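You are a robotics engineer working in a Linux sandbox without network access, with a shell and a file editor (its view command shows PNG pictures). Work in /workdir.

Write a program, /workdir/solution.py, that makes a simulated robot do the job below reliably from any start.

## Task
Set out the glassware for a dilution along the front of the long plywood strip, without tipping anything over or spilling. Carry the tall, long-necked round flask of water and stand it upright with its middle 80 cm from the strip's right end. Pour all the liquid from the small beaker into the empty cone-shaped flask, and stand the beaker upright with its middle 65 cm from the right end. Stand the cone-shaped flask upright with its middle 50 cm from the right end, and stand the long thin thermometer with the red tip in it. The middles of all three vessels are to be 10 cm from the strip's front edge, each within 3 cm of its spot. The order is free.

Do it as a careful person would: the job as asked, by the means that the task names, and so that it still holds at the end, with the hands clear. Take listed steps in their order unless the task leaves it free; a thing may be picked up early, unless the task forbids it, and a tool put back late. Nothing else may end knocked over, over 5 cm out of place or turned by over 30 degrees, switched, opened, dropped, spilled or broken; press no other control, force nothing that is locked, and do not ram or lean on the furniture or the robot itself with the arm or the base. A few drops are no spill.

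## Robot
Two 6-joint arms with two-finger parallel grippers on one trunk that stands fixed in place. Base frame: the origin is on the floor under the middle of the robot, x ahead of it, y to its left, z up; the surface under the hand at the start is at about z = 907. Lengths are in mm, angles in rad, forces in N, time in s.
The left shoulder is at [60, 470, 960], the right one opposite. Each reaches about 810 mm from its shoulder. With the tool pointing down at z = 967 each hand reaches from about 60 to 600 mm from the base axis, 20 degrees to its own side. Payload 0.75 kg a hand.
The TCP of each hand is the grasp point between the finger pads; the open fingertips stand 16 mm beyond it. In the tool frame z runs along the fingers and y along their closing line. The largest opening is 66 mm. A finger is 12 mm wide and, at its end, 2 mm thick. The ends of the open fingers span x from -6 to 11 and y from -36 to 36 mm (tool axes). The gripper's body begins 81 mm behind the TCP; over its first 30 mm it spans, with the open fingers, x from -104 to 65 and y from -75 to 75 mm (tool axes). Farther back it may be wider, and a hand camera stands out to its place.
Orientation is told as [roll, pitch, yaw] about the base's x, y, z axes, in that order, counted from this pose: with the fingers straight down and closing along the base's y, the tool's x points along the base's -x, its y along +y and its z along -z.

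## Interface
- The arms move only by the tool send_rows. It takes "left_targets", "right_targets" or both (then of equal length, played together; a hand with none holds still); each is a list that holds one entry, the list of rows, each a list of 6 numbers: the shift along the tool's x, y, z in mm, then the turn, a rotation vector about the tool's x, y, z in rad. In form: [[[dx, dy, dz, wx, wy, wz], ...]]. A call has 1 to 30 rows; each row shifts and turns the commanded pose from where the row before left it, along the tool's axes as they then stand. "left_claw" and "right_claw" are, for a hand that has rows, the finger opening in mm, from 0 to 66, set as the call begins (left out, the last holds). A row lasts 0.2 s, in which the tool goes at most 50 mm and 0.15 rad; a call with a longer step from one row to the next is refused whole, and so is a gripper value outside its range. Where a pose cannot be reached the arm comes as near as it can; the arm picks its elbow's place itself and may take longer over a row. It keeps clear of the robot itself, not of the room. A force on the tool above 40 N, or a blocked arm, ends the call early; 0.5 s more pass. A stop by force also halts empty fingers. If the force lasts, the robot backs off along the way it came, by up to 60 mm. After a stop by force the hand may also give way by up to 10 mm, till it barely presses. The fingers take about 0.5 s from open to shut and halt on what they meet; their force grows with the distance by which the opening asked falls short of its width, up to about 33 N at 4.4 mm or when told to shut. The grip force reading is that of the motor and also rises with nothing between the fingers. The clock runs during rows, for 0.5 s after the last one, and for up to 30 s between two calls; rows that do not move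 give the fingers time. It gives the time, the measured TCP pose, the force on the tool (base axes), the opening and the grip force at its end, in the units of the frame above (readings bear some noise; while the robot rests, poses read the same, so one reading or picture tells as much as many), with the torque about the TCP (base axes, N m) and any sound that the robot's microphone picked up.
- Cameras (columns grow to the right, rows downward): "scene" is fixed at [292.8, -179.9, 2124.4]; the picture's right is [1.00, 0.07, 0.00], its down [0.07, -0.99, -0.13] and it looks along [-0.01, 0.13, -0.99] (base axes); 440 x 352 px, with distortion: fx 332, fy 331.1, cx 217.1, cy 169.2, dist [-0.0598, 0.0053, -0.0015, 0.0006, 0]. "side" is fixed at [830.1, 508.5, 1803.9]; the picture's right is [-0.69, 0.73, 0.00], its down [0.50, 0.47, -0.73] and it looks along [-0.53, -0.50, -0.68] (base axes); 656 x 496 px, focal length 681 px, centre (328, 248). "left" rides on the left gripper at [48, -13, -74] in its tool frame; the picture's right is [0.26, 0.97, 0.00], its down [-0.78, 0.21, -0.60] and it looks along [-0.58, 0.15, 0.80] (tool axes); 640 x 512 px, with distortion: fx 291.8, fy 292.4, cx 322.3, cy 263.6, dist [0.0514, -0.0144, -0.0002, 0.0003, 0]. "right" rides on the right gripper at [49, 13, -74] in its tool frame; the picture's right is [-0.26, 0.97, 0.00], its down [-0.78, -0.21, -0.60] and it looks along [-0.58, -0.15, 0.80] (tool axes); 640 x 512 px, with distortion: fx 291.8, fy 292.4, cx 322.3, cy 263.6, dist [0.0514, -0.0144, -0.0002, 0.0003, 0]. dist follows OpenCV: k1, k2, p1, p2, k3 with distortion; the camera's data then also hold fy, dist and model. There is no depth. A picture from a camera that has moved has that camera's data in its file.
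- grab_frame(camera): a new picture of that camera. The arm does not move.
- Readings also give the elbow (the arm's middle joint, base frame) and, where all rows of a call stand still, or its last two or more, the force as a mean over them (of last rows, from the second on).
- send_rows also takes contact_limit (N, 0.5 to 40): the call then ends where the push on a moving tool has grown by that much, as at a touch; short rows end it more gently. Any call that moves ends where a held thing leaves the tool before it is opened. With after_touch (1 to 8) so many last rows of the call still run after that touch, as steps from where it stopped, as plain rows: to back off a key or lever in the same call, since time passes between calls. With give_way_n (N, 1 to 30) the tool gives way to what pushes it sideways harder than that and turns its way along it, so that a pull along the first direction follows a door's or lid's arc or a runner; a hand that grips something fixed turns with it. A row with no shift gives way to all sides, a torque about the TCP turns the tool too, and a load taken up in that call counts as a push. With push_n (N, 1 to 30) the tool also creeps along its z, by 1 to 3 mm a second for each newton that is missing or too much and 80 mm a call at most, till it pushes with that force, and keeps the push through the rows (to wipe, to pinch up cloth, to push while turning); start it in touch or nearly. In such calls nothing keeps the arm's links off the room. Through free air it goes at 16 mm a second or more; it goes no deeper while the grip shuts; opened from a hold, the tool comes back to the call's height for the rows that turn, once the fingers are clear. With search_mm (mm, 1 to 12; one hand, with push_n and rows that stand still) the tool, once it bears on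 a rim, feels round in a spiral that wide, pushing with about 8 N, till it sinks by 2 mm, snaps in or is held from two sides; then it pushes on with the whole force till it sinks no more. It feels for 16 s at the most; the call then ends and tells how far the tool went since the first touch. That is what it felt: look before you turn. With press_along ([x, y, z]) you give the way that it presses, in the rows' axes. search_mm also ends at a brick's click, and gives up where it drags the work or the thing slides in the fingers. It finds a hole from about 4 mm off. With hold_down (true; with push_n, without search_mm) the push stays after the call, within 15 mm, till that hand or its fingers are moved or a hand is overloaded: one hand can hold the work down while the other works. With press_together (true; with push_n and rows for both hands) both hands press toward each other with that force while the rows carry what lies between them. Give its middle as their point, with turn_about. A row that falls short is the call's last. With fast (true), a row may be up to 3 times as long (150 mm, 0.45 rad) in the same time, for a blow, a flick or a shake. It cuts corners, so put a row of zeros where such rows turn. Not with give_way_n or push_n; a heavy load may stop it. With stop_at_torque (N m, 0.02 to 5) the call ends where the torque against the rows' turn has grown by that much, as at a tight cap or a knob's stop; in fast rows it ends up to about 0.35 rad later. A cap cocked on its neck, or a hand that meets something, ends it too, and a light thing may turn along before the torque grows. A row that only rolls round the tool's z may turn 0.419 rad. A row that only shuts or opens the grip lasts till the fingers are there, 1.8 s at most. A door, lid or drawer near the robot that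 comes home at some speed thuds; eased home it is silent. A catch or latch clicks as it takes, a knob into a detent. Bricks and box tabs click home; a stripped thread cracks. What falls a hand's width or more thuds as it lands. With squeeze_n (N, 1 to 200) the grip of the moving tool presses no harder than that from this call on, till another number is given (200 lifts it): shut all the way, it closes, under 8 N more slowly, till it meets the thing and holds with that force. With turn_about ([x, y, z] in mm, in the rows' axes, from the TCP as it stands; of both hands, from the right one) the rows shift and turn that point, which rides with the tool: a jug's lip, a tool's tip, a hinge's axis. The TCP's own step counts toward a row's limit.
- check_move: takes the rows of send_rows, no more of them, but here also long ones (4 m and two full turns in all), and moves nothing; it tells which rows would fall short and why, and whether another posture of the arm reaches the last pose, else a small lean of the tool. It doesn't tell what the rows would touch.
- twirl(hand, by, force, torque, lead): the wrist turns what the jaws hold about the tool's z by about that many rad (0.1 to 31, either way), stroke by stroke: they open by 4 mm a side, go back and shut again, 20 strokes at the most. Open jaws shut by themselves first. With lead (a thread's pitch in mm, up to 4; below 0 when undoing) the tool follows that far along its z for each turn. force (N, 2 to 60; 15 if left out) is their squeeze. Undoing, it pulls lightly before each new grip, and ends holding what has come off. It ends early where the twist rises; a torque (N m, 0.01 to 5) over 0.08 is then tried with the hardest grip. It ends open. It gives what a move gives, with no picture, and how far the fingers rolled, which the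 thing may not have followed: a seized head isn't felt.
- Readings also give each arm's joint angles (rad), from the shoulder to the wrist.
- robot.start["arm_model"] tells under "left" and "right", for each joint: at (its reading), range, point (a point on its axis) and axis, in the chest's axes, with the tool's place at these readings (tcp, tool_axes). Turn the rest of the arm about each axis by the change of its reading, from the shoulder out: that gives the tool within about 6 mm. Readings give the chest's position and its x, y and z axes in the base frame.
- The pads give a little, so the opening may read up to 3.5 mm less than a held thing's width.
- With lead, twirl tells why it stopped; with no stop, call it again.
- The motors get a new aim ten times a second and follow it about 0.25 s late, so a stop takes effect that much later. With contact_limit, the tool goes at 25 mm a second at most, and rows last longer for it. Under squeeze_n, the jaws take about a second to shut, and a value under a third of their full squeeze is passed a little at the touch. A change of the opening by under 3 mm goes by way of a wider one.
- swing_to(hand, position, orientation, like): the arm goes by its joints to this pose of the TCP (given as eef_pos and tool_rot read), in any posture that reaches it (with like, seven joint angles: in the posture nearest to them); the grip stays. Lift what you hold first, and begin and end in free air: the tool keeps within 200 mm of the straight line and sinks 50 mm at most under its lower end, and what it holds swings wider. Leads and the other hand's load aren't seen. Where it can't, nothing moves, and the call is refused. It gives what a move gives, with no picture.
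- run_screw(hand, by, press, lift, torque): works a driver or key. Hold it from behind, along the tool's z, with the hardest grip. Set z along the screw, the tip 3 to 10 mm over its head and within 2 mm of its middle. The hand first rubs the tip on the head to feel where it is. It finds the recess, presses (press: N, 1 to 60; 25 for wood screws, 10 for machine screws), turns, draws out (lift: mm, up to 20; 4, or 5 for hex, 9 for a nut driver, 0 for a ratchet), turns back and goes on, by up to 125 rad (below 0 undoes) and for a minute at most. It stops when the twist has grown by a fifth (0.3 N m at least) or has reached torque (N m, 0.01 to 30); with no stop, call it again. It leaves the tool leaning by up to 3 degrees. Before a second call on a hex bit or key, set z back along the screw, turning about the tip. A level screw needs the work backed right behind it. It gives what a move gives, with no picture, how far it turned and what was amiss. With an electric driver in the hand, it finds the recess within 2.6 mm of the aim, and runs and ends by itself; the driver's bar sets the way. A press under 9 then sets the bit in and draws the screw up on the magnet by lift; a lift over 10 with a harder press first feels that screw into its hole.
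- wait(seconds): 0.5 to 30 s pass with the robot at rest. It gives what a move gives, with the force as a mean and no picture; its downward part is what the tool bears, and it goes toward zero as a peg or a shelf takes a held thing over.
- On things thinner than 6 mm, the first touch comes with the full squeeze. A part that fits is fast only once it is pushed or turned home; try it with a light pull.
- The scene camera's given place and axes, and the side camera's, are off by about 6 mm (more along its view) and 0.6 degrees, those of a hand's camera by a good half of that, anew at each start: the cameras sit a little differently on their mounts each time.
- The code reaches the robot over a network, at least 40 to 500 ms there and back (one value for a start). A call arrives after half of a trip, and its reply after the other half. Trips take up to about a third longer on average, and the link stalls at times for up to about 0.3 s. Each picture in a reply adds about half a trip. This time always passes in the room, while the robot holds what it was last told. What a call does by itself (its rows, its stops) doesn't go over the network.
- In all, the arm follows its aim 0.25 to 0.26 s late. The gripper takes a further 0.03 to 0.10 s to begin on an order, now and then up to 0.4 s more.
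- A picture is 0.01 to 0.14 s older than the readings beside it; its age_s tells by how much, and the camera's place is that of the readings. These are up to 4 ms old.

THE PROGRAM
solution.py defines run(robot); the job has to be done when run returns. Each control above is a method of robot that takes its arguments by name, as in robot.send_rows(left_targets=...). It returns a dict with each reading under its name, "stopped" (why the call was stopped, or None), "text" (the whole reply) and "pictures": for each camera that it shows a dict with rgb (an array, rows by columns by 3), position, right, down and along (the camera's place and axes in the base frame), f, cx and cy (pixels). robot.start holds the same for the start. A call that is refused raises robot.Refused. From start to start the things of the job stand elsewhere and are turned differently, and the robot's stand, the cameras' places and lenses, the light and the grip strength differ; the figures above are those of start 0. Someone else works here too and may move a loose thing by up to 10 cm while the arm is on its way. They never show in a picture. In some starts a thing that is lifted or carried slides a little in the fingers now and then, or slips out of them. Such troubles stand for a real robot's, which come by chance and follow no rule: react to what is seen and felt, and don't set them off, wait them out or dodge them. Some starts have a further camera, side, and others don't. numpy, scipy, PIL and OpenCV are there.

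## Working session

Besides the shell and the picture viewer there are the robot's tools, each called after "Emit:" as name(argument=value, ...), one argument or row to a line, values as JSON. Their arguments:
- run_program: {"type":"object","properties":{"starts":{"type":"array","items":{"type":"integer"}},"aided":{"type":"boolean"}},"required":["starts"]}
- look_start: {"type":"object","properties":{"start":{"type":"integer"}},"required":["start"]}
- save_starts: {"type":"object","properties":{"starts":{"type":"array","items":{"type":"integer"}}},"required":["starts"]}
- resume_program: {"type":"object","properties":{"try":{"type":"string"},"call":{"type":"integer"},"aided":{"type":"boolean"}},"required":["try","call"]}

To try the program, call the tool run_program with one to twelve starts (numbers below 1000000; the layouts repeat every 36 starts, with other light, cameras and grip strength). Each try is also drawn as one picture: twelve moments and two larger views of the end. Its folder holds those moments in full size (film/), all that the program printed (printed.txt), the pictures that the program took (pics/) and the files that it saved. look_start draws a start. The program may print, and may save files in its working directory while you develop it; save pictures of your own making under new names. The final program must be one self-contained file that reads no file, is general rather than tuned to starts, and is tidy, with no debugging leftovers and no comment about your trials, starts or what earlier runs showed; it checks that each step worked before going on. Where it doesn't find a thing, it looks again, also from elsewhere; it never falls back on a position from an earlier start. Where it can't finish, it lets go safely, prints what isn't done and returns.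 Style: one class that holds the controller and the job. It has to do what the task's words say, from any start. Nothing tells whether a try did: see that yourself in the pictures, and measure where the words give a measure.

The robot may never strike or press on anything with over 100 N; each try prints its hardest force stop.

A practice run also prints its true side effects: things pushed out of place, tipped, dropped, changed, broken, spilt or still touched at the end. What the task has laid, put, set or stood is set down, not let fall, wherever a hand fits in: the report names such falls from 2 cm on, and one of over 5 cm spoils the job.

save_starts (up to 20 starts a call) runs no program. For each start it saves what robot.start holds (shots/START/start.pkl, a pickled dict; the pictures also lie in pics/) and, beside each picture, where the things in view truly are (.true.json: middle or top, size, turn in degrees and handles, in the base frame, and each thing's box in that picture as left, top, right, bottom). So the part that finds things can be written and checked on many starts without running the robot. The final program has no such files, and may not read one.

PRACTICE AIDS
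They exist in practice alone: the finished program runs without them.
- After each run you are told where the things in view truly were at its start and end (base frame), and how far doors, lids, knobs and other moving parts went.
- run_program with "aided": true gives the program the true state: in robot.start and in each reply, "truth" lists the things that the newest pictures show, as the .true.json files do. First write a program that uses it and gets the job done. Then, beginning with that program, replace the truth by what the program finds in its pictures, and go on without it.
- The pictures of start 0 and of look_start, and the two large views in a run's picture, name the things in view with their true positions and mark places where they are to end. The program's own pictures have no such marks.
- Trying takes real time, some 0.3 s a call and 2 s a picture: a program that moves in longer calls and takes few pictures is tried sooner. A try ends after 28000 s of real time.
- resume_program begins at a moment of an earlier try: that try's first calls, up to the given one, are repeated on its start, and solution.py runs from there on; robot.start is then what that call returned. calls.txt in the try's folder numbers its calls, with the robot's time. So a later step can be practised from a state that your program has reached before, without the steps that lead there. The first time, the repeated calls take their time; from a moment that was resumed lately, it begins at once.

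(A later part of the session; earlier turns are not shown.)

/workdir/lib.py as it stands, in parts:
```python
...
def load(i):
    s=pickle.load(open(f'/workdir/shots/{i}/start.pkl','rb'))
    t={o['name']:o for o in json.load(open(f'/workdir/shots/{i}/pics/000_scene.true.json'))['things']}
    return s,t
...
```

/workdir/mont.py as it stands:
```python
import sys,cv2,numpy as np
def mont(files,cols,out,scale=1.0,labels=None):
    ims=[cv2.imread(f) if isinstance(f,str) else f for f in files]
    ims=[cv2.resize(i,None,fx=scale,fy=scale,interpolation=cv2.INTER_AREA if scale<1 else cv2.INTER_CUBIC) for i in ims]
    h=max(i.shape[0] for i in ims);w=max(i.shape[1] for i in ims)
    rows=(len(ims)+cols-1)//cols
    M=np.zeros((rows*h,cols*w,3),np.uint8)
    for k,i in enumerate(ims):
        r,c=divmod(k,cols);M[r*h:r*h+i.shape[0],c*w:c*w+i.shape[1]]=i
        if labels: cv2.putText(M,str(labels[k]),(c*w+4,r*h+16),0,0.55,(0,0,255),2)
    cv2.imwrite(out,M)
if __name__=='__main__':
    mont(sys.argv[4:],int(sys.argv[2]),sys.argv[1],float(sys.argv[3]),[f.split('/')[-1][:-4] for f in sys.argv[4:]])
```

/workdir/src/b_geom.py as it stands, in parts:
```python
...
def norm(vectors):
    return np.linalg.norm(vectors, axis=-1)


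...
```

```bash
cd /workdir && cat src/d_calib.py src/e_see.py src/dev_rec.py src/dev1.py off.py lib.py t1.py
```

```text
    # ------------------------------------------------------------------ cameras

    @staticmethod
    def camera_pose(picture):
        u, _, vt = np.linalg.svd(np.array([picture["right"], picture["down"], picture["along"]]).T)
        return frame(u @ vt, picture["position"])

    def look(self, camera, picture=None):
        """Takes a picture and tells where its camera truly was."""
        picture = picture or self.robot.grab_frame(camera=camera)["pictures"][camera]
        lens = np.array([[picture["f"], 0, picture["cx"]],
                         [0, picture.get("fy", picture["f"]), picture["cy"]], [0, 0, 1]])
        view = SimpleNamespace(
            camera=camera, rgb=np.ascontiguousarray(picture["rgb"], np.uint8), lens=lens,
            dist=np.array(picture.get("dist", np.zeros(5)), float), read=self.camera_pose(picture),
            q={h: self.joints(h) for h in HANDS}, opening={h: self.opening(h) for h in HANDS},
            slack=np.zeros(6), edges=None)
        if camera not in HANDS:
            view.slack = next((v.slack for v in self.views if v.camera == camera), view.slack)
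        view.pose = self.corrected(view)
        return view

    def corrected(self, view, errors=None):
        pose = view.read
        if view.camera in HANDS:
            hand, q = view.camera, view.q[view.camera]
            errors = self.errors[hand] if errors is None else errors
            base = shifted(about(errors[:3], self.shoulder[hand]), errors[3:6])
            read, true = self.chain(hand, [q, q + errors[6:12]])[-1]
            pose = base @ true @ np.linalg.inv(read) @ pose @ frame(turn(errors[12:15]), errors[15:])
        return frame(turn(view.slack[:3]) @ pose[:3, :3], pose[:3, 3] + view.slack[3:])

    @staticmethod
    def project(view, points):
        local = (points - view.pose[:3, 3]) @ view.pose[:3, :3]
        x, y = np.moveaxis(local[..., :2] / np.maximum(local[..., 2:], 1e-3), -1, 0)
        k1, k2, p1, p2, k3 = view.dist
        r2 = x * x + y * y
        gain = 1 + r2 * (k1 + r2 * (k2 + r2 * k3))
        bent = np.stack([x * gain + 2 * p1 * x * y + p2 * (r2 + 2 * x * x),
                         y * gain + p1 * (r2 + 2 * y * y) + 2 * p2 * x * y], -1)
        pixels = bent * np.diag(view.lens)[:2] + view.lens[:2, 2]
        return np.where((r2 < 2.6)[..., None], pixels, -1e3)

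    @staticmethod
    def rays(view, pixels):
        """Directions through pixels, in the camera's axes."""
        flat = cv2.undistortPoints(np.array(pixels, float).reshape(-1, 1, 2), view.lens, view.dist)
        return unit(np.c_[flat[:, 0], np.ones(len(flat))])

    # ------------------------------------------------------------------ calibration

    @staticmethod
    def wooden(rgb):
        red, green, blue = np.moveaxis(rgb.astype(np.float32), -1, 0)
        return (red > 120) & (green > 0.68 * red) & (green < 1.1 * red) & (blue < 0.88 * green)

    def remember(self, view):
        """Adds a view to those that calibrate the robot, and matches it with them."""
        grey = cv2.cvtColor(view.rgb, cv2.COLOR_RGB2GRAY)
        keys, marks = cv2.SIFT_create(1800, contrastThreshold=0.01).detectAndCompute(grey, None)
        if len(keys) < 20:
            return
        view.pixels = np.array([k.pt for k in keys]) - 0.25
        view.rays = self.rays(view, view.pixels)
        view.marks = np.sqrt(marks / (marks.sum(1, keepdims=True) + 1e-6))
        view.on_wood = self.wooden(sample(cv2.blur(view.rgb, (9, 9)), view.pixels))
        for index, other in enumerate(self.views):
            likeness = view.marks @ other.marks.T
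            a, b = np.arange(len(likeness)), likeness.argmax(1)
            best = likeness[a, b]
            good = best >= likeness.max(0)[b]
            likeness[a, b] = 0
            good &= 1 - best < 0.64 * (1 - likeness.max(1))
            good &= norm(view.pixels - other.pixels[b]) > 4
            a, b = a[good], b[good]
            if len(a) >= 8 and norm((view.pose - other.pose)[:3, 3]) > 30:
                self.matches.append((len(self.views), index, view.rays[a], other.rays[b],
                                     view.on_wood[a] & other.on_wood[b]))
        self.views.append(view)

    def misfits(self, i, j, rays_a, rays_b, on_wood):
        """Angles by which matched rays miss each other, and miss each other on the table top.

        Each comes with its slopes for the two cameras' turns and shifts and the table's height.
        """
        pose_a, pose_b = self.views[i].pose, self.views[j].pose
        a, b = rays_a @ pose_a[:3, :3].T, rays_b @ pose_b[:3, :3].T
        gap = pose_a[:3, 3] - pose_b[:3, 3]
        along, normal = unit(gap), np.cross(a, b)
        miss = normal @ along
        turn_a, turn_b = np.cross(a, np.cross(b, along)), np.cross(b, np.cross(along, a))
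        shift = (normal - miss[:, None] * along) / norm(gap)
        size = np.hypot(norm(turn_a), norm(turn_b))[:, None] + 0.02
        slopes = np.c_[turn_a, shift, turn_b, -shift, np.zeros(len(a))]
        yield miss[:, None] / size, (slopes / size)[:, None]

        flat = on_wood & (a[:, 2] < -0.35) & (b[:, 2] < -0.35)
        spots, slopes, size = [], [], 0
        for pose, ray in ((pose_a, a[flat]), (pose_b, b[flat])):
            arm = ray * (self.table - pose[2, 3]) / ray[:, 2:]
            onto = np.eye(3)[:2] - (ray[:, :2] / ray[:, 2:])[:, :, None] * UP
            spots.append((pose[:3, 3] + arm)[:, :2])
            slopes.append(np.concatenate([np.cross(arm[:, None], onto), onto], 2))
            size = np.hypot(size, norm(arm) / ray[:, 2])
        rise = slopes[1][..., 5:] - slopes[0][..., 5:]
        yield ((spots[0] - spots[1]) / size[:, None],
               np.concatenate([slopes[0], -slopes[1], rise], 2) / size[:, None, None])

    def calibrate(self, tolerances):
        """Fits the arms' errors, the fixed cameras' poses and the table's height to the matches."""
        arm = np.r_[np.array([0.4, 0.5, 0.1]) * DEG, 2, 2, 2, np.array([1, 1, 1, 3, 2, 3]) * DEG,
                    np.array([0.3, 0.3, 0.3]) * DEG, 3, 3, 4]
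        spread = np.concatenate([arm, arm] + [
            np.repeat([0.03 * DEG, 0.25] if v.camera in HANDS else [0.6 * DEG, 6], 3)
            for v in self.views] + [[10]])
        size = 6 * len(self.views) + 1
        links = np.c_[np.zeros((size, 36)), np.eye(size)]
        for i, view in enumerate(self.views):
            for k in range(18 if view.camera in HANDS else 0):
                nudged = self.corrected(view, self.errors[view.camera] + 1e-4 * np.eye(18)[k])
                change = np.r_[turn_of(nudged @ np.linalg.inv(view.pose)),
                               (nudged - view.pose)[:3, 3]]
                links[6 * i:6 * i + 6, 18 * HANDS.index(view.camera) + k] = change / 1e-4
        for tolerance in tolerances:
            curvature, pull = np.zeros((size, size)), np.zeros(size)
            for match in self.matches:
                where = np.r_[6 * match[0] + np.arange(6), 6 * match[1] + np.arange(6), size - 1]
                for miss, slopes in itertools.islice(self.misfits(*match), 1 + (tolerance < 0.01)):
                    trust = 1 / (1 + (norm(miss) / tolerance) ** 2) / max(tolerance / 2, 2e-3)
                    slopes = (slopes * trust[:, None, None]).reshape(-1, 13)
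                    curvature[np.ix_(where, where)] += slopes.T @ slopes
                    pull[where] += slopes.T @ (miss * trust[:, None]).ravel()
            now = np.concatenate([self.errors[h] for h in HANDS]
                                 + [v.slack for v in self.views] + [[0]])
            step = -np.linalg.solve(links.T @ curvature @ links + np.diag(spread ** -2.0),
                                    links.T @ pull + now / spread ** 2)
            self.table += step[-1]
            for hand, change in zip(HANDS, step[:36].reshape(2, 18)):
                self.errors[hand] += change
            for view, change in zip(self.views, step[36:-1].reshape(-1, 6)):
                view.slack += change
                view.pose = self.corrected(view)

    def survey(self):
        """Looks over the bench from many postures and calibrates with what was seen."""
        for camera, picture in self.robot.start["pictures"].items():
            self.remember(self.look(camera, picture))
        for posture in SURVEY:
            self.drive({h: joint_line(self.joints(h), self.mirrored(h, posture)) for h in HANDS})
            self.reading = self.robot.wait(seconds=0.5)
            for hand in HANDS:
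                self.remember(self.look(hand))
        self.calibrate(np.r_[np.geomspace(0.2, 0.003, 14), [0.003] * 3])

    # ------------------------------------------------------------------ seeing glass

    @staticmethod
    def finger_corners(opening):
        corners = np.array([(x, opening / 2 + y, z) for z, xs, ys in (
            (17, (-7, 7), (-1, 3)), (-48, (-19, 19), (-1, 36))) for x in xs for y in ys])
        return corners, corners * [1, -1, 1]

    def unhidden(self, view):
        """1 where a picture shows the room, 0 where the camera's own fingers are."""
        mask = np.ones(view.rgb.shape[:2], np.float32)
        if view.camera in HANDS:
            tool = self.tool(view.camera, view.q[view.camera])
            for corners in self.finger_corners(view.opening[view.camera]):
                local = carry(np.linalg.inv(view.pose) @ tool, corners)
                pixels = (local / np.maximum(local[:, 2:], 5)) @ view.lens[:2].T
                cv2.fillConvexPoly(mask, cv2.convexHull(pixels.astype(np.int32)), 0)
        return mask

    def edge_field(self, view, blur):
        """For each pixel, which way an edge runs there and how plainly, and whether it is in view."""
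        if view.edges is None:
            image = cv2.GaussianBlur(view.rgb.astype(np.float32), (0, 0), 0.8)
            dx, dy = (cv2.Sobel(image, -1, *order, scale=1 / 8) for order in ((1, 0), (0, 1)))
            parts = np.dstack([(dx * dx - dy * dy).mean(2), (2 * dx * dy).mean(2),
                               (dx * dx + dy * dy).mean(2)])
            parts, mask = cv2.GaussianBlur(parts, (0, 0), 0.9), self.unhidden(view)
            strength = np.sqrt(parts[..., 2:]) + 1e-3
            plain = strength ** 2 / (strength ** 2 + 9) * (0.6 + 0.4 * strength / (strength + 10))
            view.edges = np.dstack([parts[..., :2] / strength ** 2 * plain * mask[..., None], mask])
        return cv2.GaussianBlur(view.edges, (0, 0), max(blur, 0.3))

    def contour(self, view, name, poses):
        """Pixels of a vessel's outline and rings at each of some poses, and the way they run."""
        vessel = VESSELS[name]
        top = vessel.outline[-1, 0]
        heights = np.linspace(3, top - 6, int(8 + top / 12))
        radii, above, below = (np.interp(heights + d, *vessel.outline.T) for d in (0, 2, -2))
        slopes = (above - below) / 4
        eye = np.einsum("nji,nj->ni", poses[:, :3, :3], view.pose[:3, 3] - poses[:, :3, 3])
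        graze = (radii - slopes * (heights - eye[:, 2:])) / (norm(eye[:, :2])[:, None] + 1e-6)
        facing, half = np.arctan2(eye[:, 1:2], eye[:, :1]), np.arccos(np.clip(graze, -1, 1))
        points, tangents, shown = [], [], []
        for side in (-1, 1):
            out = heading(facing + side * half)
            points.append((radii[:, None] - 0.5) * out + heights[:, None] * UP)
            tangents.append(unit(np.cross(out - slopes[:, None] * UP, points[-1] - eye[:, None])))
            shown.append(np.abs(graze) < 1)
        for height, radius in vessel.rings:
            out = heading(facing + np.linspace(0, 2 * np.pi, 24, endpoint=False))
            points.append(radius * out + height * UP)
            tangents.append(np.cross(UP, out))
            shown.append(np.ones(out.shape[:2]))
        points, tangents = np.concatenate(points, 1), np.concatenate(tangents, 1)
        pixels = self.project(view, carry(poses, points))
        return (pixels, unit(self.project(view, carry(poses, points + tangents)) - pixels),
                np.concatenate(shown, 1))

    def support(self, views, name, poses, step):
        """How well the edges in some views bear out a vessel at each pose, from 0 to about 0.7."""
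        total, seen = np.zeros(len(poses)), np.zeros(len(poses))
        middles = poses[:, :3, 3] + VESSELS[name].outline[-1, 0] / 2 * poses[:, :3, 2]
        for view in views:
            fineness = view.lens[0, 0] / norm(middles - view.pose[:3, 3])
            field = self.edge_field(view, 0.3 * step * np.median(fineness))
            for part in np.array_split(np.arange(len(poses)), len(poses) // 500 + 1):
                pixels, along, shown = self.contour(view, name, poses[part])
                a, b, free = np.moveaxis(sample(field, pixels), -1, 0)
                x, y = np.moveaxis(along, -1, 0)
                weight = shown * np.minimum(fineness[part, None], 1)
                total[part] += (weight * (a * (y * y - x * x) - 2 * b * x * y)).mean(1)
                seen[part] += (weight * free).mean(1)
        return total / (seen + 0.05 + 0.04 * len(views))

    def best_spot(self, views, name, centre, reach, step):
        """The best borne out place of an upright vessel near a point, and its support."""
        while True:
            offsets = np.arange(-(reach // step), reach // step + 1) * step
            spots = centre + [(x, y, 0) for x in offsets for y in offsets]
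            scores = self.support(views, name, frame(position=spots), step)
            centre = spots[scores.argmax()]
            if step < 0.6:
                return centre, scores.max()
            reach, step = 1.3 * step, step / 2.5


class Recorder:
    def __init__(self, robot):
        self.robot, self.start, self.Refused = robot, robot.start, robot.Refused
        self.log = [robot.start]
    def __getattr__(self, name):
        def call(**kw):
            r = getattr(self.robot, name)(**kw)
            r['call'] = (name, kw)
            self.log.append(r)
            return r
        return call
    def truth(self, name):
        for r in self.log[::-1]:
            for o in r.get('truth', []):
                if name in o['name']: return o

_LOG = []
def note(*a):
    _LOG.append(' '.join(str(np.round(x, 2)) if isinstance(x, (np.ndarray, float, np.floating)) else str(x) for x in a))

def run(robot):
    import pickle
    np.set_printoptions(suppress=True, linewidth=200)
    rec = Recorder(robot)
    job = Dev(rec)
    try:
        job.run()
    finally:
        open('notes.txt', 'w').write('\n'.join(_LOG) + '\n')
        for r in rec.log:
            for p in r.get('pictures', {}).values():
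                p['png'] = cv2.imencode('.png', np.ascontiguousarray(p.pop('rgb')))[1]
        pickle.dump(rec.log, open('log.pkl', 'wb'))
        pickle.dump(dict(errors=job.errors, table=job.table, slack={v.camera: v.slack for v in job.views if v.camera not in HANDS}, extra=getattr(job,'extra',None)), open('cal.pkl', 'wb'))


class Dev(Job):
    def setup(self): pass
    def drive(self, paths, pace=32.0, **o):
        super().drive(paths, pace, **o)
        for h, p in paths.items():
            note('  drive', h, self.reading['t'], (self.tool(h) - self.tool(h, p[-1]))[:3, 3].round(1), (1000 * (self.joints(h) - p[-1])).round(), (1000*self.trim[h]).round())
    def run(self):
        import time
        t=time.process_time()
        self.survey()
        note('cpu', time.process_time()-t, 'table', self.table)
        for h in HANDS: note(h, self.errors[h] / np.repeat([DEG, 1, DEG, DEG, DEG, 1], 3))
        self.drive({h: joint_line(self.joints(h), self.mirrored(h, REST)) for h in HANDS})
        for h, name, z in (('right', 'conical', 125), ('left', 'measuring', 175)):
            c = np.array(self.robot.truth(name)['centre']); c[2] = self.table + z
            d = c - self.shoulder[h]; R = attitude(np.arctan2(d[1], d[0]), 45 * DEG)
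            T = lambda b, u=0: frame(R, c - b * R[:, 2] + u * UP)
            q = self.postures(h, T(130, 1260 - 92 - c[2]))
            if q is None: note('unreachable'); continue
            self.drive({h: joint_line(self.joints(h), q[0])})
            for b in (130, 60):
                self.move(h, T(b), within=1.5); self.look(h)
            self.move(h, T(130, 1260 - 92 - c[2]))
            self.drive({h: joint_line(self.joints(h), self.mirrored(h, REST))})
"""offline harness: job,views,log = replay(run)"""
import pickle,sys,os,numpy as np,cv2,importlib
import solution as S
from solution import *
from mont import mont
np.set_printoptions(suppress=True,linewidth=200,precision=2)
class Fake:
    Refused=Exception
    def __init__(s,start): s.start=start
def loadlog(run):
    L=pickle.load(open(run+'/log.pkl','rb'))
    for r in L:
        for p in r.get('pictures',{}).values():
            if 'png' in p: p['rgb']=cv2.imdecode(p.pop('png'),1)
    return L
class Off(Job):
    if not hasattr(Job,'setup'):
        def setup(s): pass
def replay(run,recal=False,ncal=18,stride=1):
    L=loadlog(run);job=Off(Fake(L[0]));V=[]
    for k,r in enumerate(L):
        if 't' in r: job.reading=r
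        for c,p in r.get('pictures',{}).items():
            v=job.look(c,p);v.call=k;v.truth={o['name']:o for o in r.get('truth',[])};v.reading=job.reading;V.append(v)
    if recal or not os.path.exists(run+'/cal.pkl'):
        for v in (V[:4]+V[4::stride])[:ncal]: job.remember(v)
        job.calibrate(np.r_[np.geomspace(0.2, 0.003, 14), [0.003] * 3])
        c=dict(errors=job.errors,table=job.table,slack={v.camera: v.slack for v in job.views if v.camera not in HANDS})
        if not recal: pickle.dump(c,open(run+'/cal.pkl','wb'))
    else:
        c=pickle.load(open(run+'/cal.pkl','rb'));job.errors=c['errors'];job.table=c['table'];job.views=V[:18]
    for v in V:
        if v.camera in c['slack']: v.slack=c['slack'][v.camera]
        v.pose=job.corrected(v)
    return job,V,L
def upright(job,v,c,w,h,res):
    a=unit(c-v.pose[:3,3]);r=unit(np.cross(a,UP));d=np.cross(a,r)
    X,Y=np.meshgrid((np.arange(w)-w/2)*res,(np.arange(h)-h/2)*res)
    im=cv2.remap(v.rgb,job.project(v,c+X[...,None]*r+Y[...,None]*d).astype(np.float32),None,cv2.INTER_CUBIC)
    def f(P):
        q=P-v.pose[:3,3];s=norm(c-v.pose[:3,3])/(q@a)/res;return np.stack([q@r*s+w/2,q@d*s+h/2],-1)
    return im[...,::-1].copy(),f
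import numpy as np,cv2,pickle,json
from scipy.spatial.transform import Rotation as Rot
def camR(p): 
    R=np.array([p['right'],p['down'],p['along']],float).T
    u,_,vt=np.linalg.svd(R); return u@vt
def proj(p,P,R=None,c=None):
    R=camR(p) if R is None else R; c=np.array(p['position']) if c is None else c
    q=(np.asarray(P,float)-c)@R
    x=q[...,0]/q[...,2];y=q[...,1]/q[...,2]
    k1,k2,p1,p2,k3=p.get('dist',np.zeros(5))
    r2=x*x+y*y;s=1+r2*(k1+r2*(k2+r2*k3))
    u=p['f']*(x*s+2*p1*x*y+p2*(r2+2*x*x))+p['cx'];v=p.get('fy',p['f'])*(y*s+p1*(r2+2*y*y)+2*p2*x*y)+p['cy']
    bad=(q[...,2]<1)|(r2>3)
    return np.stack([np.where(bad,-1e4,u),np.where(bad,-1e4,v)],-1)
def rect(p,x0,x1,y0,y1,res=1.0,z=907,R=None,c=None):
    # picture rows: x from far to near, columns: y from left to right
    xs=np.arange(x1,x0,-res);ys=np.arange(y1,y0,-res)
    X,Y=np.meshgrid(xs,ys,indexing='ij')
    uv=proj(p,np.stack([X,Y,np.full_like(X,z)],-1),R,c).astype(np.float32)
    return cv2.remap(p['rgb'],uv[...,0],uv[...,1],cv2.INTER_LINEAR)
def load(i):
    s=pickle.load(open(f'/workdir/shots/{i}/start.pkl','rb'))
    t={o['name']:o for o in json.load(open(f'/workdir/shots/{i}/pics/000_scene.true.json'))['things']}
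    return s,t
def save(f,rgb): cv2.imwrite(f,np.ascontiguousarray(rgb[...,::-1]) if rgb.ndim==3 else rgb)
R0=np.diag([-1.,1,-1])
def pose(r,h): return np.array(r[h+'_eef_pos']),Rot.from_euler('xyz',r[h+'_tool_rot']).as_matrix()@R0
def fk(m,q):
    p=np.array(m['tcp'],float);R=np.array(m['tool_axes'],float).T
    for j in range(6,-1,-1):
        a=np.array(m['axis'][j],float)
        if not a.any(): continue
        T=Rot.from_rotvec(a/np.linalg.norm(a)*(q[j]-m['at'][j])).as_matrix();o=np.array(m['point'][j])
        p=o+T@(p-o);R=T@R
    return p+[0,0,960],R
from off import *
import time
TN={ROUND:'measuring flask',BEAKER:'small beaker',CONE:'conical flask'}
job,V,L=replay('runs/006_start0');TT=V[0].truth;T={}
xs=np.arange(230,560,6);ys=np.arange(-560,680,6);G=np.array([(x,y,job.table) for x in xs for y in ys]);ims=[]
for n in TN:
  for vs in (V[:18],V[:1]):
    t=time.time();s=job.support(vs,n,frame(position=G),6);b=G[s.argmax()];sec=s[norm(G-b)>40]
    c,sc=job.best_spot(vs,n,b,8,2.5)
    print(n,len(vs),'%.1fs'%(time.time()-t),s.max().round(2),sec.max().round(2),G[norm(G-b)>40][sec.argmax()],c,sc.round(2),TT[TN[n]]['centre'])
    if len(vs)>1: T[n]=c
for n in TN:
    print(n,[(v.camera[0],)+tuple((lambda c,s:((c-T[n])[:2].round(1).tolist(),float(s.round(2))))(*job.best_spot([v],n,T[n],8,2))) for v in V if job.support([v],n,frame(position=T[n][None]),1)[0]>.1])
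for v in [V[4],V[12],V[18],V[19]]:
    im=v.rgb[...,::-1].copy();m=job.unhidden(v);im[cv2.Canny((m*255).astype(np.uint8),50,100)>0]=(0,255,0)
    im=cv2.resize(im,None,fx=1.4,fy=1.4)
    for n in TN:
        px,al,sh=job.contour(v,n,frame(position=T[n][None]))
        for p in px[0][sh[0]>0]: cv2.circle(im,((p+.5)*1.4).astype(int),1,(0,0,255),-1)
    ims.append(im)
mont(ims,2,'tmp/m1.png')
```

View /workdir/start0/pics/000_side.png

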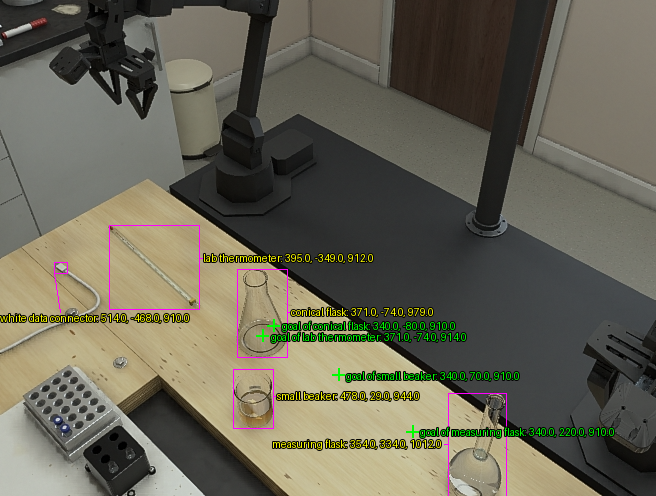

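```bash
cd /workdir && ls runs runs/006_start0 runs/006_start0/* | head -80; cat shots/0/pics/000_scene.true.json | head -c 5000; cat t2.py
```

```text
runs/006_start0/cal.pkl
runs/006_start0/calls.txt
runs/006_start0/film.png
runs/006_start0/log.pkl
runs/006_start0/notes.txt
runs/006_start0/printed.txt
runs/006_start0/solution.py

runs:
003_start0
004_start0
004_start3
005_start0
006_start0

runs/006_start0:
cal.pkl
calls.txt
film
film.png
log.pkl
notes.txt
pics
printed.txt
solution.py

runs/006_start0/film:
00_0s.png
01_10s.png
02_17s.png
03_26s.png
04_34s.png
05_39s.png
06_39s.png
07_45s.png
08_53s.png
09_59s.png
10_67s.png
11_71s.png

runs/006_start0/pics:
000_left.json
000_left.png
000_right.json
000_right.png
000_scene.json
000_scene.png
000_side.json
000_side.png
003_left.json
003_left.png
004_right.json
004_right.png
008_left.json
008_left.png
009_right.json
009_right.png
013_left.json
013_left.png
014_right.json
014_right.png
018_left.json
018_left.png
019_right.json
019_right.png
023_left.json
023_left.png
024_right.json
024_right.png
028_left.json
028_left.png
029_right.json
029_right.png
033_left.json
033_left.png
034_right.json
034_right.png
040_right.json
040_right.png
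043_right.json
{"time_s": 0.0, "things": [{"name": "small beaker", "centre": [478.0, 29.0, 944.0], "size": [57.0, 56.0, 73.0], "yaw": -59.0, "tilt": 0, "foot_top_z": [907.0, 980.0], "box": [268, 144, 287, 162]}, {"name": "conical flask", "centre": [371.0, -74.0, 979.0], "size": [84.0, 84.0, 145.0], "yaw": 88.0, "tilt": 0, "foot_top_z": [907.0, 1052.0], "box": [233, 169, 256, 192]}, {"name": "plywood front strip", "top": [371.0, 65.0, 907.0], "size": [1240.0, 252.0], "yaw": -90.0}, {"name": "measuring flask", "centre": [354.0, 334.0, 1012.0], "size": [71.0, 71.0, 210.0], "yaw": -52.0, "tilt": 0, "foot_top_z": [907.0, 1117.0], "box": [238, 45, 258, 81]}, {"name": "lab thermometer", "centre": [395.0, -349.0, 912.0], "size": [300.0, 11.0, 11.0], "yaw": 87.0, "tilt": 0, "foot_top_z": [907.0, 918.0], "box": [241, 216, 252, 300]}, {"name": "white data connector", "centre": [514.0, -468.0, 910.0], "size": [28.0, 12.0, 7.0], "yaw": -85.0, "tilt": 0, "foot_top_z": [907.0, 914.0], "box": [276, 289, 279, 298]}, {"name": "paper label", "centre": [651.0, 455.0, 921.0], "size": [64.0, 58.0, 0.0], "yaw": -90.0, "tilt": 0, "foot_top_z": [920.0, 921.0], "box": [318, 41, 334, 57]}]}from off import *
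ims=[]
for run in('runs/006_start0','runs/004_start3'):
    job,V,L=replay(run);t=V[0].truth['lab thermometer'];c=np.array(t['centre']);c[2]=job.table+4;d=heading(t['yaw']*DEG);n=np.cross(UP,d)
    X,Y=np.meshgrid(np.arange(-170,170,.25),np.arange(-12,12,.25));P=c+X[...,None]*d+Y[...,None]*n
    C=[]
    for v in V:
        px=job.project(v,P);m=sample(job.unhidden(v),px).mean()
        if m>.99: C.append((norm(v.pose[:3,3]-c),sample(v.rgb,px)))
    C.sort(key=lambda x:x[0])
    for _,im in C[:3]+C[-2:]:
        im=im[...,::-1].copy()
        for x in range(0,301,10): im[:5+5*(x%50==0),(x+20)*4]=(255,0,0)
        ims.append(im)
mont(ims,1,'tmp/m1.png')
```

```bash
cd /workdir && cat > t3.py <<'E'
from lib import *
np.set_printoptions(suppress=True,linewidth=200,precision=1)
s,t=load(0)
m=s['arm_model']['right'];print(np.array(m['range']),m['point'][1],s['chest position'])
for i in range(36):
    s,t=load(i);c=np.array(t['plywood front strip']['top'])[:2]
    r=lambda n:np.array(t[n]['centre'])[:2]-c
    y=np.radians(t['lab thermometer']['yaw']);d=np.array([np.cos(y),np.sin(y)])
    P=r('lab thermometer')+np.linspace(-150,150,31)[:,None]*d
    print(i,c,'B',r('small beaker'),'C',r('conical flask'),'R',r('measuring flask'),'T',r('lab thermometer'),t['lab thermometer']['yaw'],'rod-goal %.0f rod-cone %.0f'%(np.linalg.norm(P-[-33,-138],axis=1).min(),np.linalg.norm(P-r('conical flask'),axis=1).min()))
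E
python3 t3.py
```

```text
[[-3.1  3.1]
 [-1.8  1.2]
 [ 0.   0. ]
 [ 0.   3.1]
 [-3.1  3.1]
 [-1.8  2.2]
 [-3.1  3.1]] [60.0, -470.0, 0.0] [-0.0, -0.1, 960.1]
0 [371.  65.] B [107. -36.] C [   0. -139.] R [-17. 269.] T [  24. -414.] 87.0 rod-goal 142 rod-cone 129
1 [421.  15.] B [-52.  -7.] C [  86. -194.] R [-64. 314.] T [ -15. -419.] -155.0 rod-goal 262 rod-cone 165
2 [371.  65.] B [  1. -23.] C [  51. -189.] R [-62. 308.] T [  65. -433.] -94.0 rod-goal 181 rod-cone 97
3 [421.  65.] B [14. -3.] C [  84. -168.] R [113. 360.] T [  -8. -364.] 134.0 rod-goal 142 rod-cone 202
4 [371.  15.] B [ 23. -63.] C [ -46. -209.] R [-45. 217.] T [  18. -434.] 105.0 rod-goal 152 rod-cone 84
5 [421. 115.] B [ -1. -81.] C [  -2. -195.] R [-60. 197.] T [ -23. -410.] -62.0 rod-goal 152 rod-cone 123
6 [371. 115.] B [-40. -47.] C [  58. -118.] R [ 75. 111.] T [ -60. -375.] 85.0 rod-goal 89 rod-cone 150
7 [421. 115.] B [78. 38.] C [  -1. -189.] R [108. 211.] T [ 105. -276.] -97.0 rod-goal 154 rod-cone 116
8 [471.  65.] B [ 14. -64.] C [  88. -195.] R [121. 257.] T [  25. -412.] 68.0 rod-goal 177 rod-cone 78
9 [371.  65.] B [123. -48.] C [ -17. -147.] R [-59. 211.] T [  19. -414.] -87.0 rod-goal 134 rod-cone 121
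10 [421.  15.] B [ 71. -62.] C [ 108. -271.] R [ 55. 248.] T [ -52. -384.] -69.0 rod-goal 129 rod-cone 190
11 [421.  65.] B [32. 18.] C [  13. -164.] R [-79. 253.] T [  31. -421.] 63.0 rod-goal 199 rod-cone 150
12 [421.  15.] B [-38.  65.] C [-13. -95.] R [ 61. 319.] T [ -64. -373.] 80.0 rod-goal 87 rod-cone 133
13 [371.  65.] B [96. -6.] C [ -42. -132.] R [ 76. 360.] T [  94. -312.] -170.0 rod-goal 193 rod-cone 201
14 [371.  65.] B [71. 49.] C [ 115. -179.] R [ 36. 347.] T [ 105. -453.] 95.0 rod-goal 207 rod-cone 127
15 [371.  65.] B [126.  74.] C [  24. -190.] R [ 55. 366.] T [  46. -434.] 103.0 rod-goal 157 rod-cone 99
16 [371.  65.] B [ 40. -53.] C [ -37. -168.] R [119. 273.] T [ -22. -375.] -36.0 rod-goal 185 rod-cone 159
17 [421. 115.] B [76. 96.] C [  77. -198.] R [ 82. 210.] T [  27. -443.] 95.0 rod-goal 162 rod-cone 115
18 [471. 165.] B [88. 59.] C [ 100. -180.] R [ 13. 172.] T [ -63. -391.] -128.0 rod-goal 149 rod-cone 117
19 [421. 115.] B [-38.  84.] C [ 112. -157.] R [119. 175.] T [ -15. -330.] 179.0 rod-goal 192 rod-cone 175
20 [371.  65.] B [-2. -1.] C [ -11. -230.] R [-65. 288.] T [ -13. -427.] 143.0 rod-goal 222 rod-cone 159
21 [371.  65.] B [135.  42.] C [  69. -185.] R [ -9. 322.] T [ -90. -352.] -94.0 rod-goal 79 rod-cone 150
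22 [371.  65.] B [-7. 76.] C [  26. -137.] R [ 79. 270.] T [  95. -302.] 28.0 rod-goal 205 rod-cone 178
23 [371.  65.] B [-57.   1.] C [  91. -119.] R [ -6. 199.] T [   2. -359.] -144.0 rod-goal 199 rod-cone 155
24 [371.  65.] B [-2.  0.] C [  -7. -136.] R [ 32. 273.] T [ 119. -351.] 11.0 rod-goal 238 rod-cone 235
25 [421. 115.] B [23. 76.] C [  13. -119.] R [-67. 210.] T [ -19. -384.] 7.0 rod-goal 246 rod-cone 259
26 [371.  65.] B [ 29. -65.] C [  20. -266.] R [ 62. 155.] T [  82. -379.] -177.0 rod-goal 247 rod-cone 116
27 [371.  65.] B [48.  3.] C [   0. -205.] R [-52. 256.] T [ -23. -372.] -4.0 rod-goal 233 rod-cone 168
28 [421. 115.] B [107.  44.] C [  55. -142.] R [-61. 239.] T [ -45. -388.] 110.0 rod-goal 126 rod-cone 184
29 [371. 115.] B [-65.   4.] C [ -11. -236.] R [ 85. 294.] T [  10. -431.] 51.0 rod-goal 224 rod-cone 139
30 [371. 115.] B [-3. 47.] C [ -17. -122.] R [ -6. 291.] T [ 102. -296.] -92.0 rod-goal 140 rod-cone 127
31 [471.  65.] B [-37. -83.] C [  47. -252.] R [ 71. 273.] T [ -48. -392.] -92.0 rod-goal 105 rod-cone 90
32 [421. 215.] B [ 8. 11.] C [ -10. -259.] R [ 41. 162.] T [ -29. -447.] 40.0 rod-goal 244 rod-cone 132
33 [371.  65.] B [115.  84.] C [   0. -164.] R [ 83. 324.] T [  21. -342.] -14.0 rod-goal 185 rod-cone 168
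34 [371.  65.] B [-14.  -5.] C [ 113. -160.] R [ 16. 146.] T [  -1. -393.] -81.0 rod-goal 107 rod-cone 162
35 [371.  65.] B [ 35. -38.] C [  -7. -163.] R [  7. 293.] T [  39. -395.] -107.0 rod-goal 162 rod-cone 126
```

```bash
cd /workdir && python3 mont.py tmp/m1.png 2 1 runs/006_start0/pics/023_left.png runs/006_start0/pics/024_right.png runs/006_start0/pics/040_right.png runs/006_start0/pics/043_right.png
```

```text
(no output)
```

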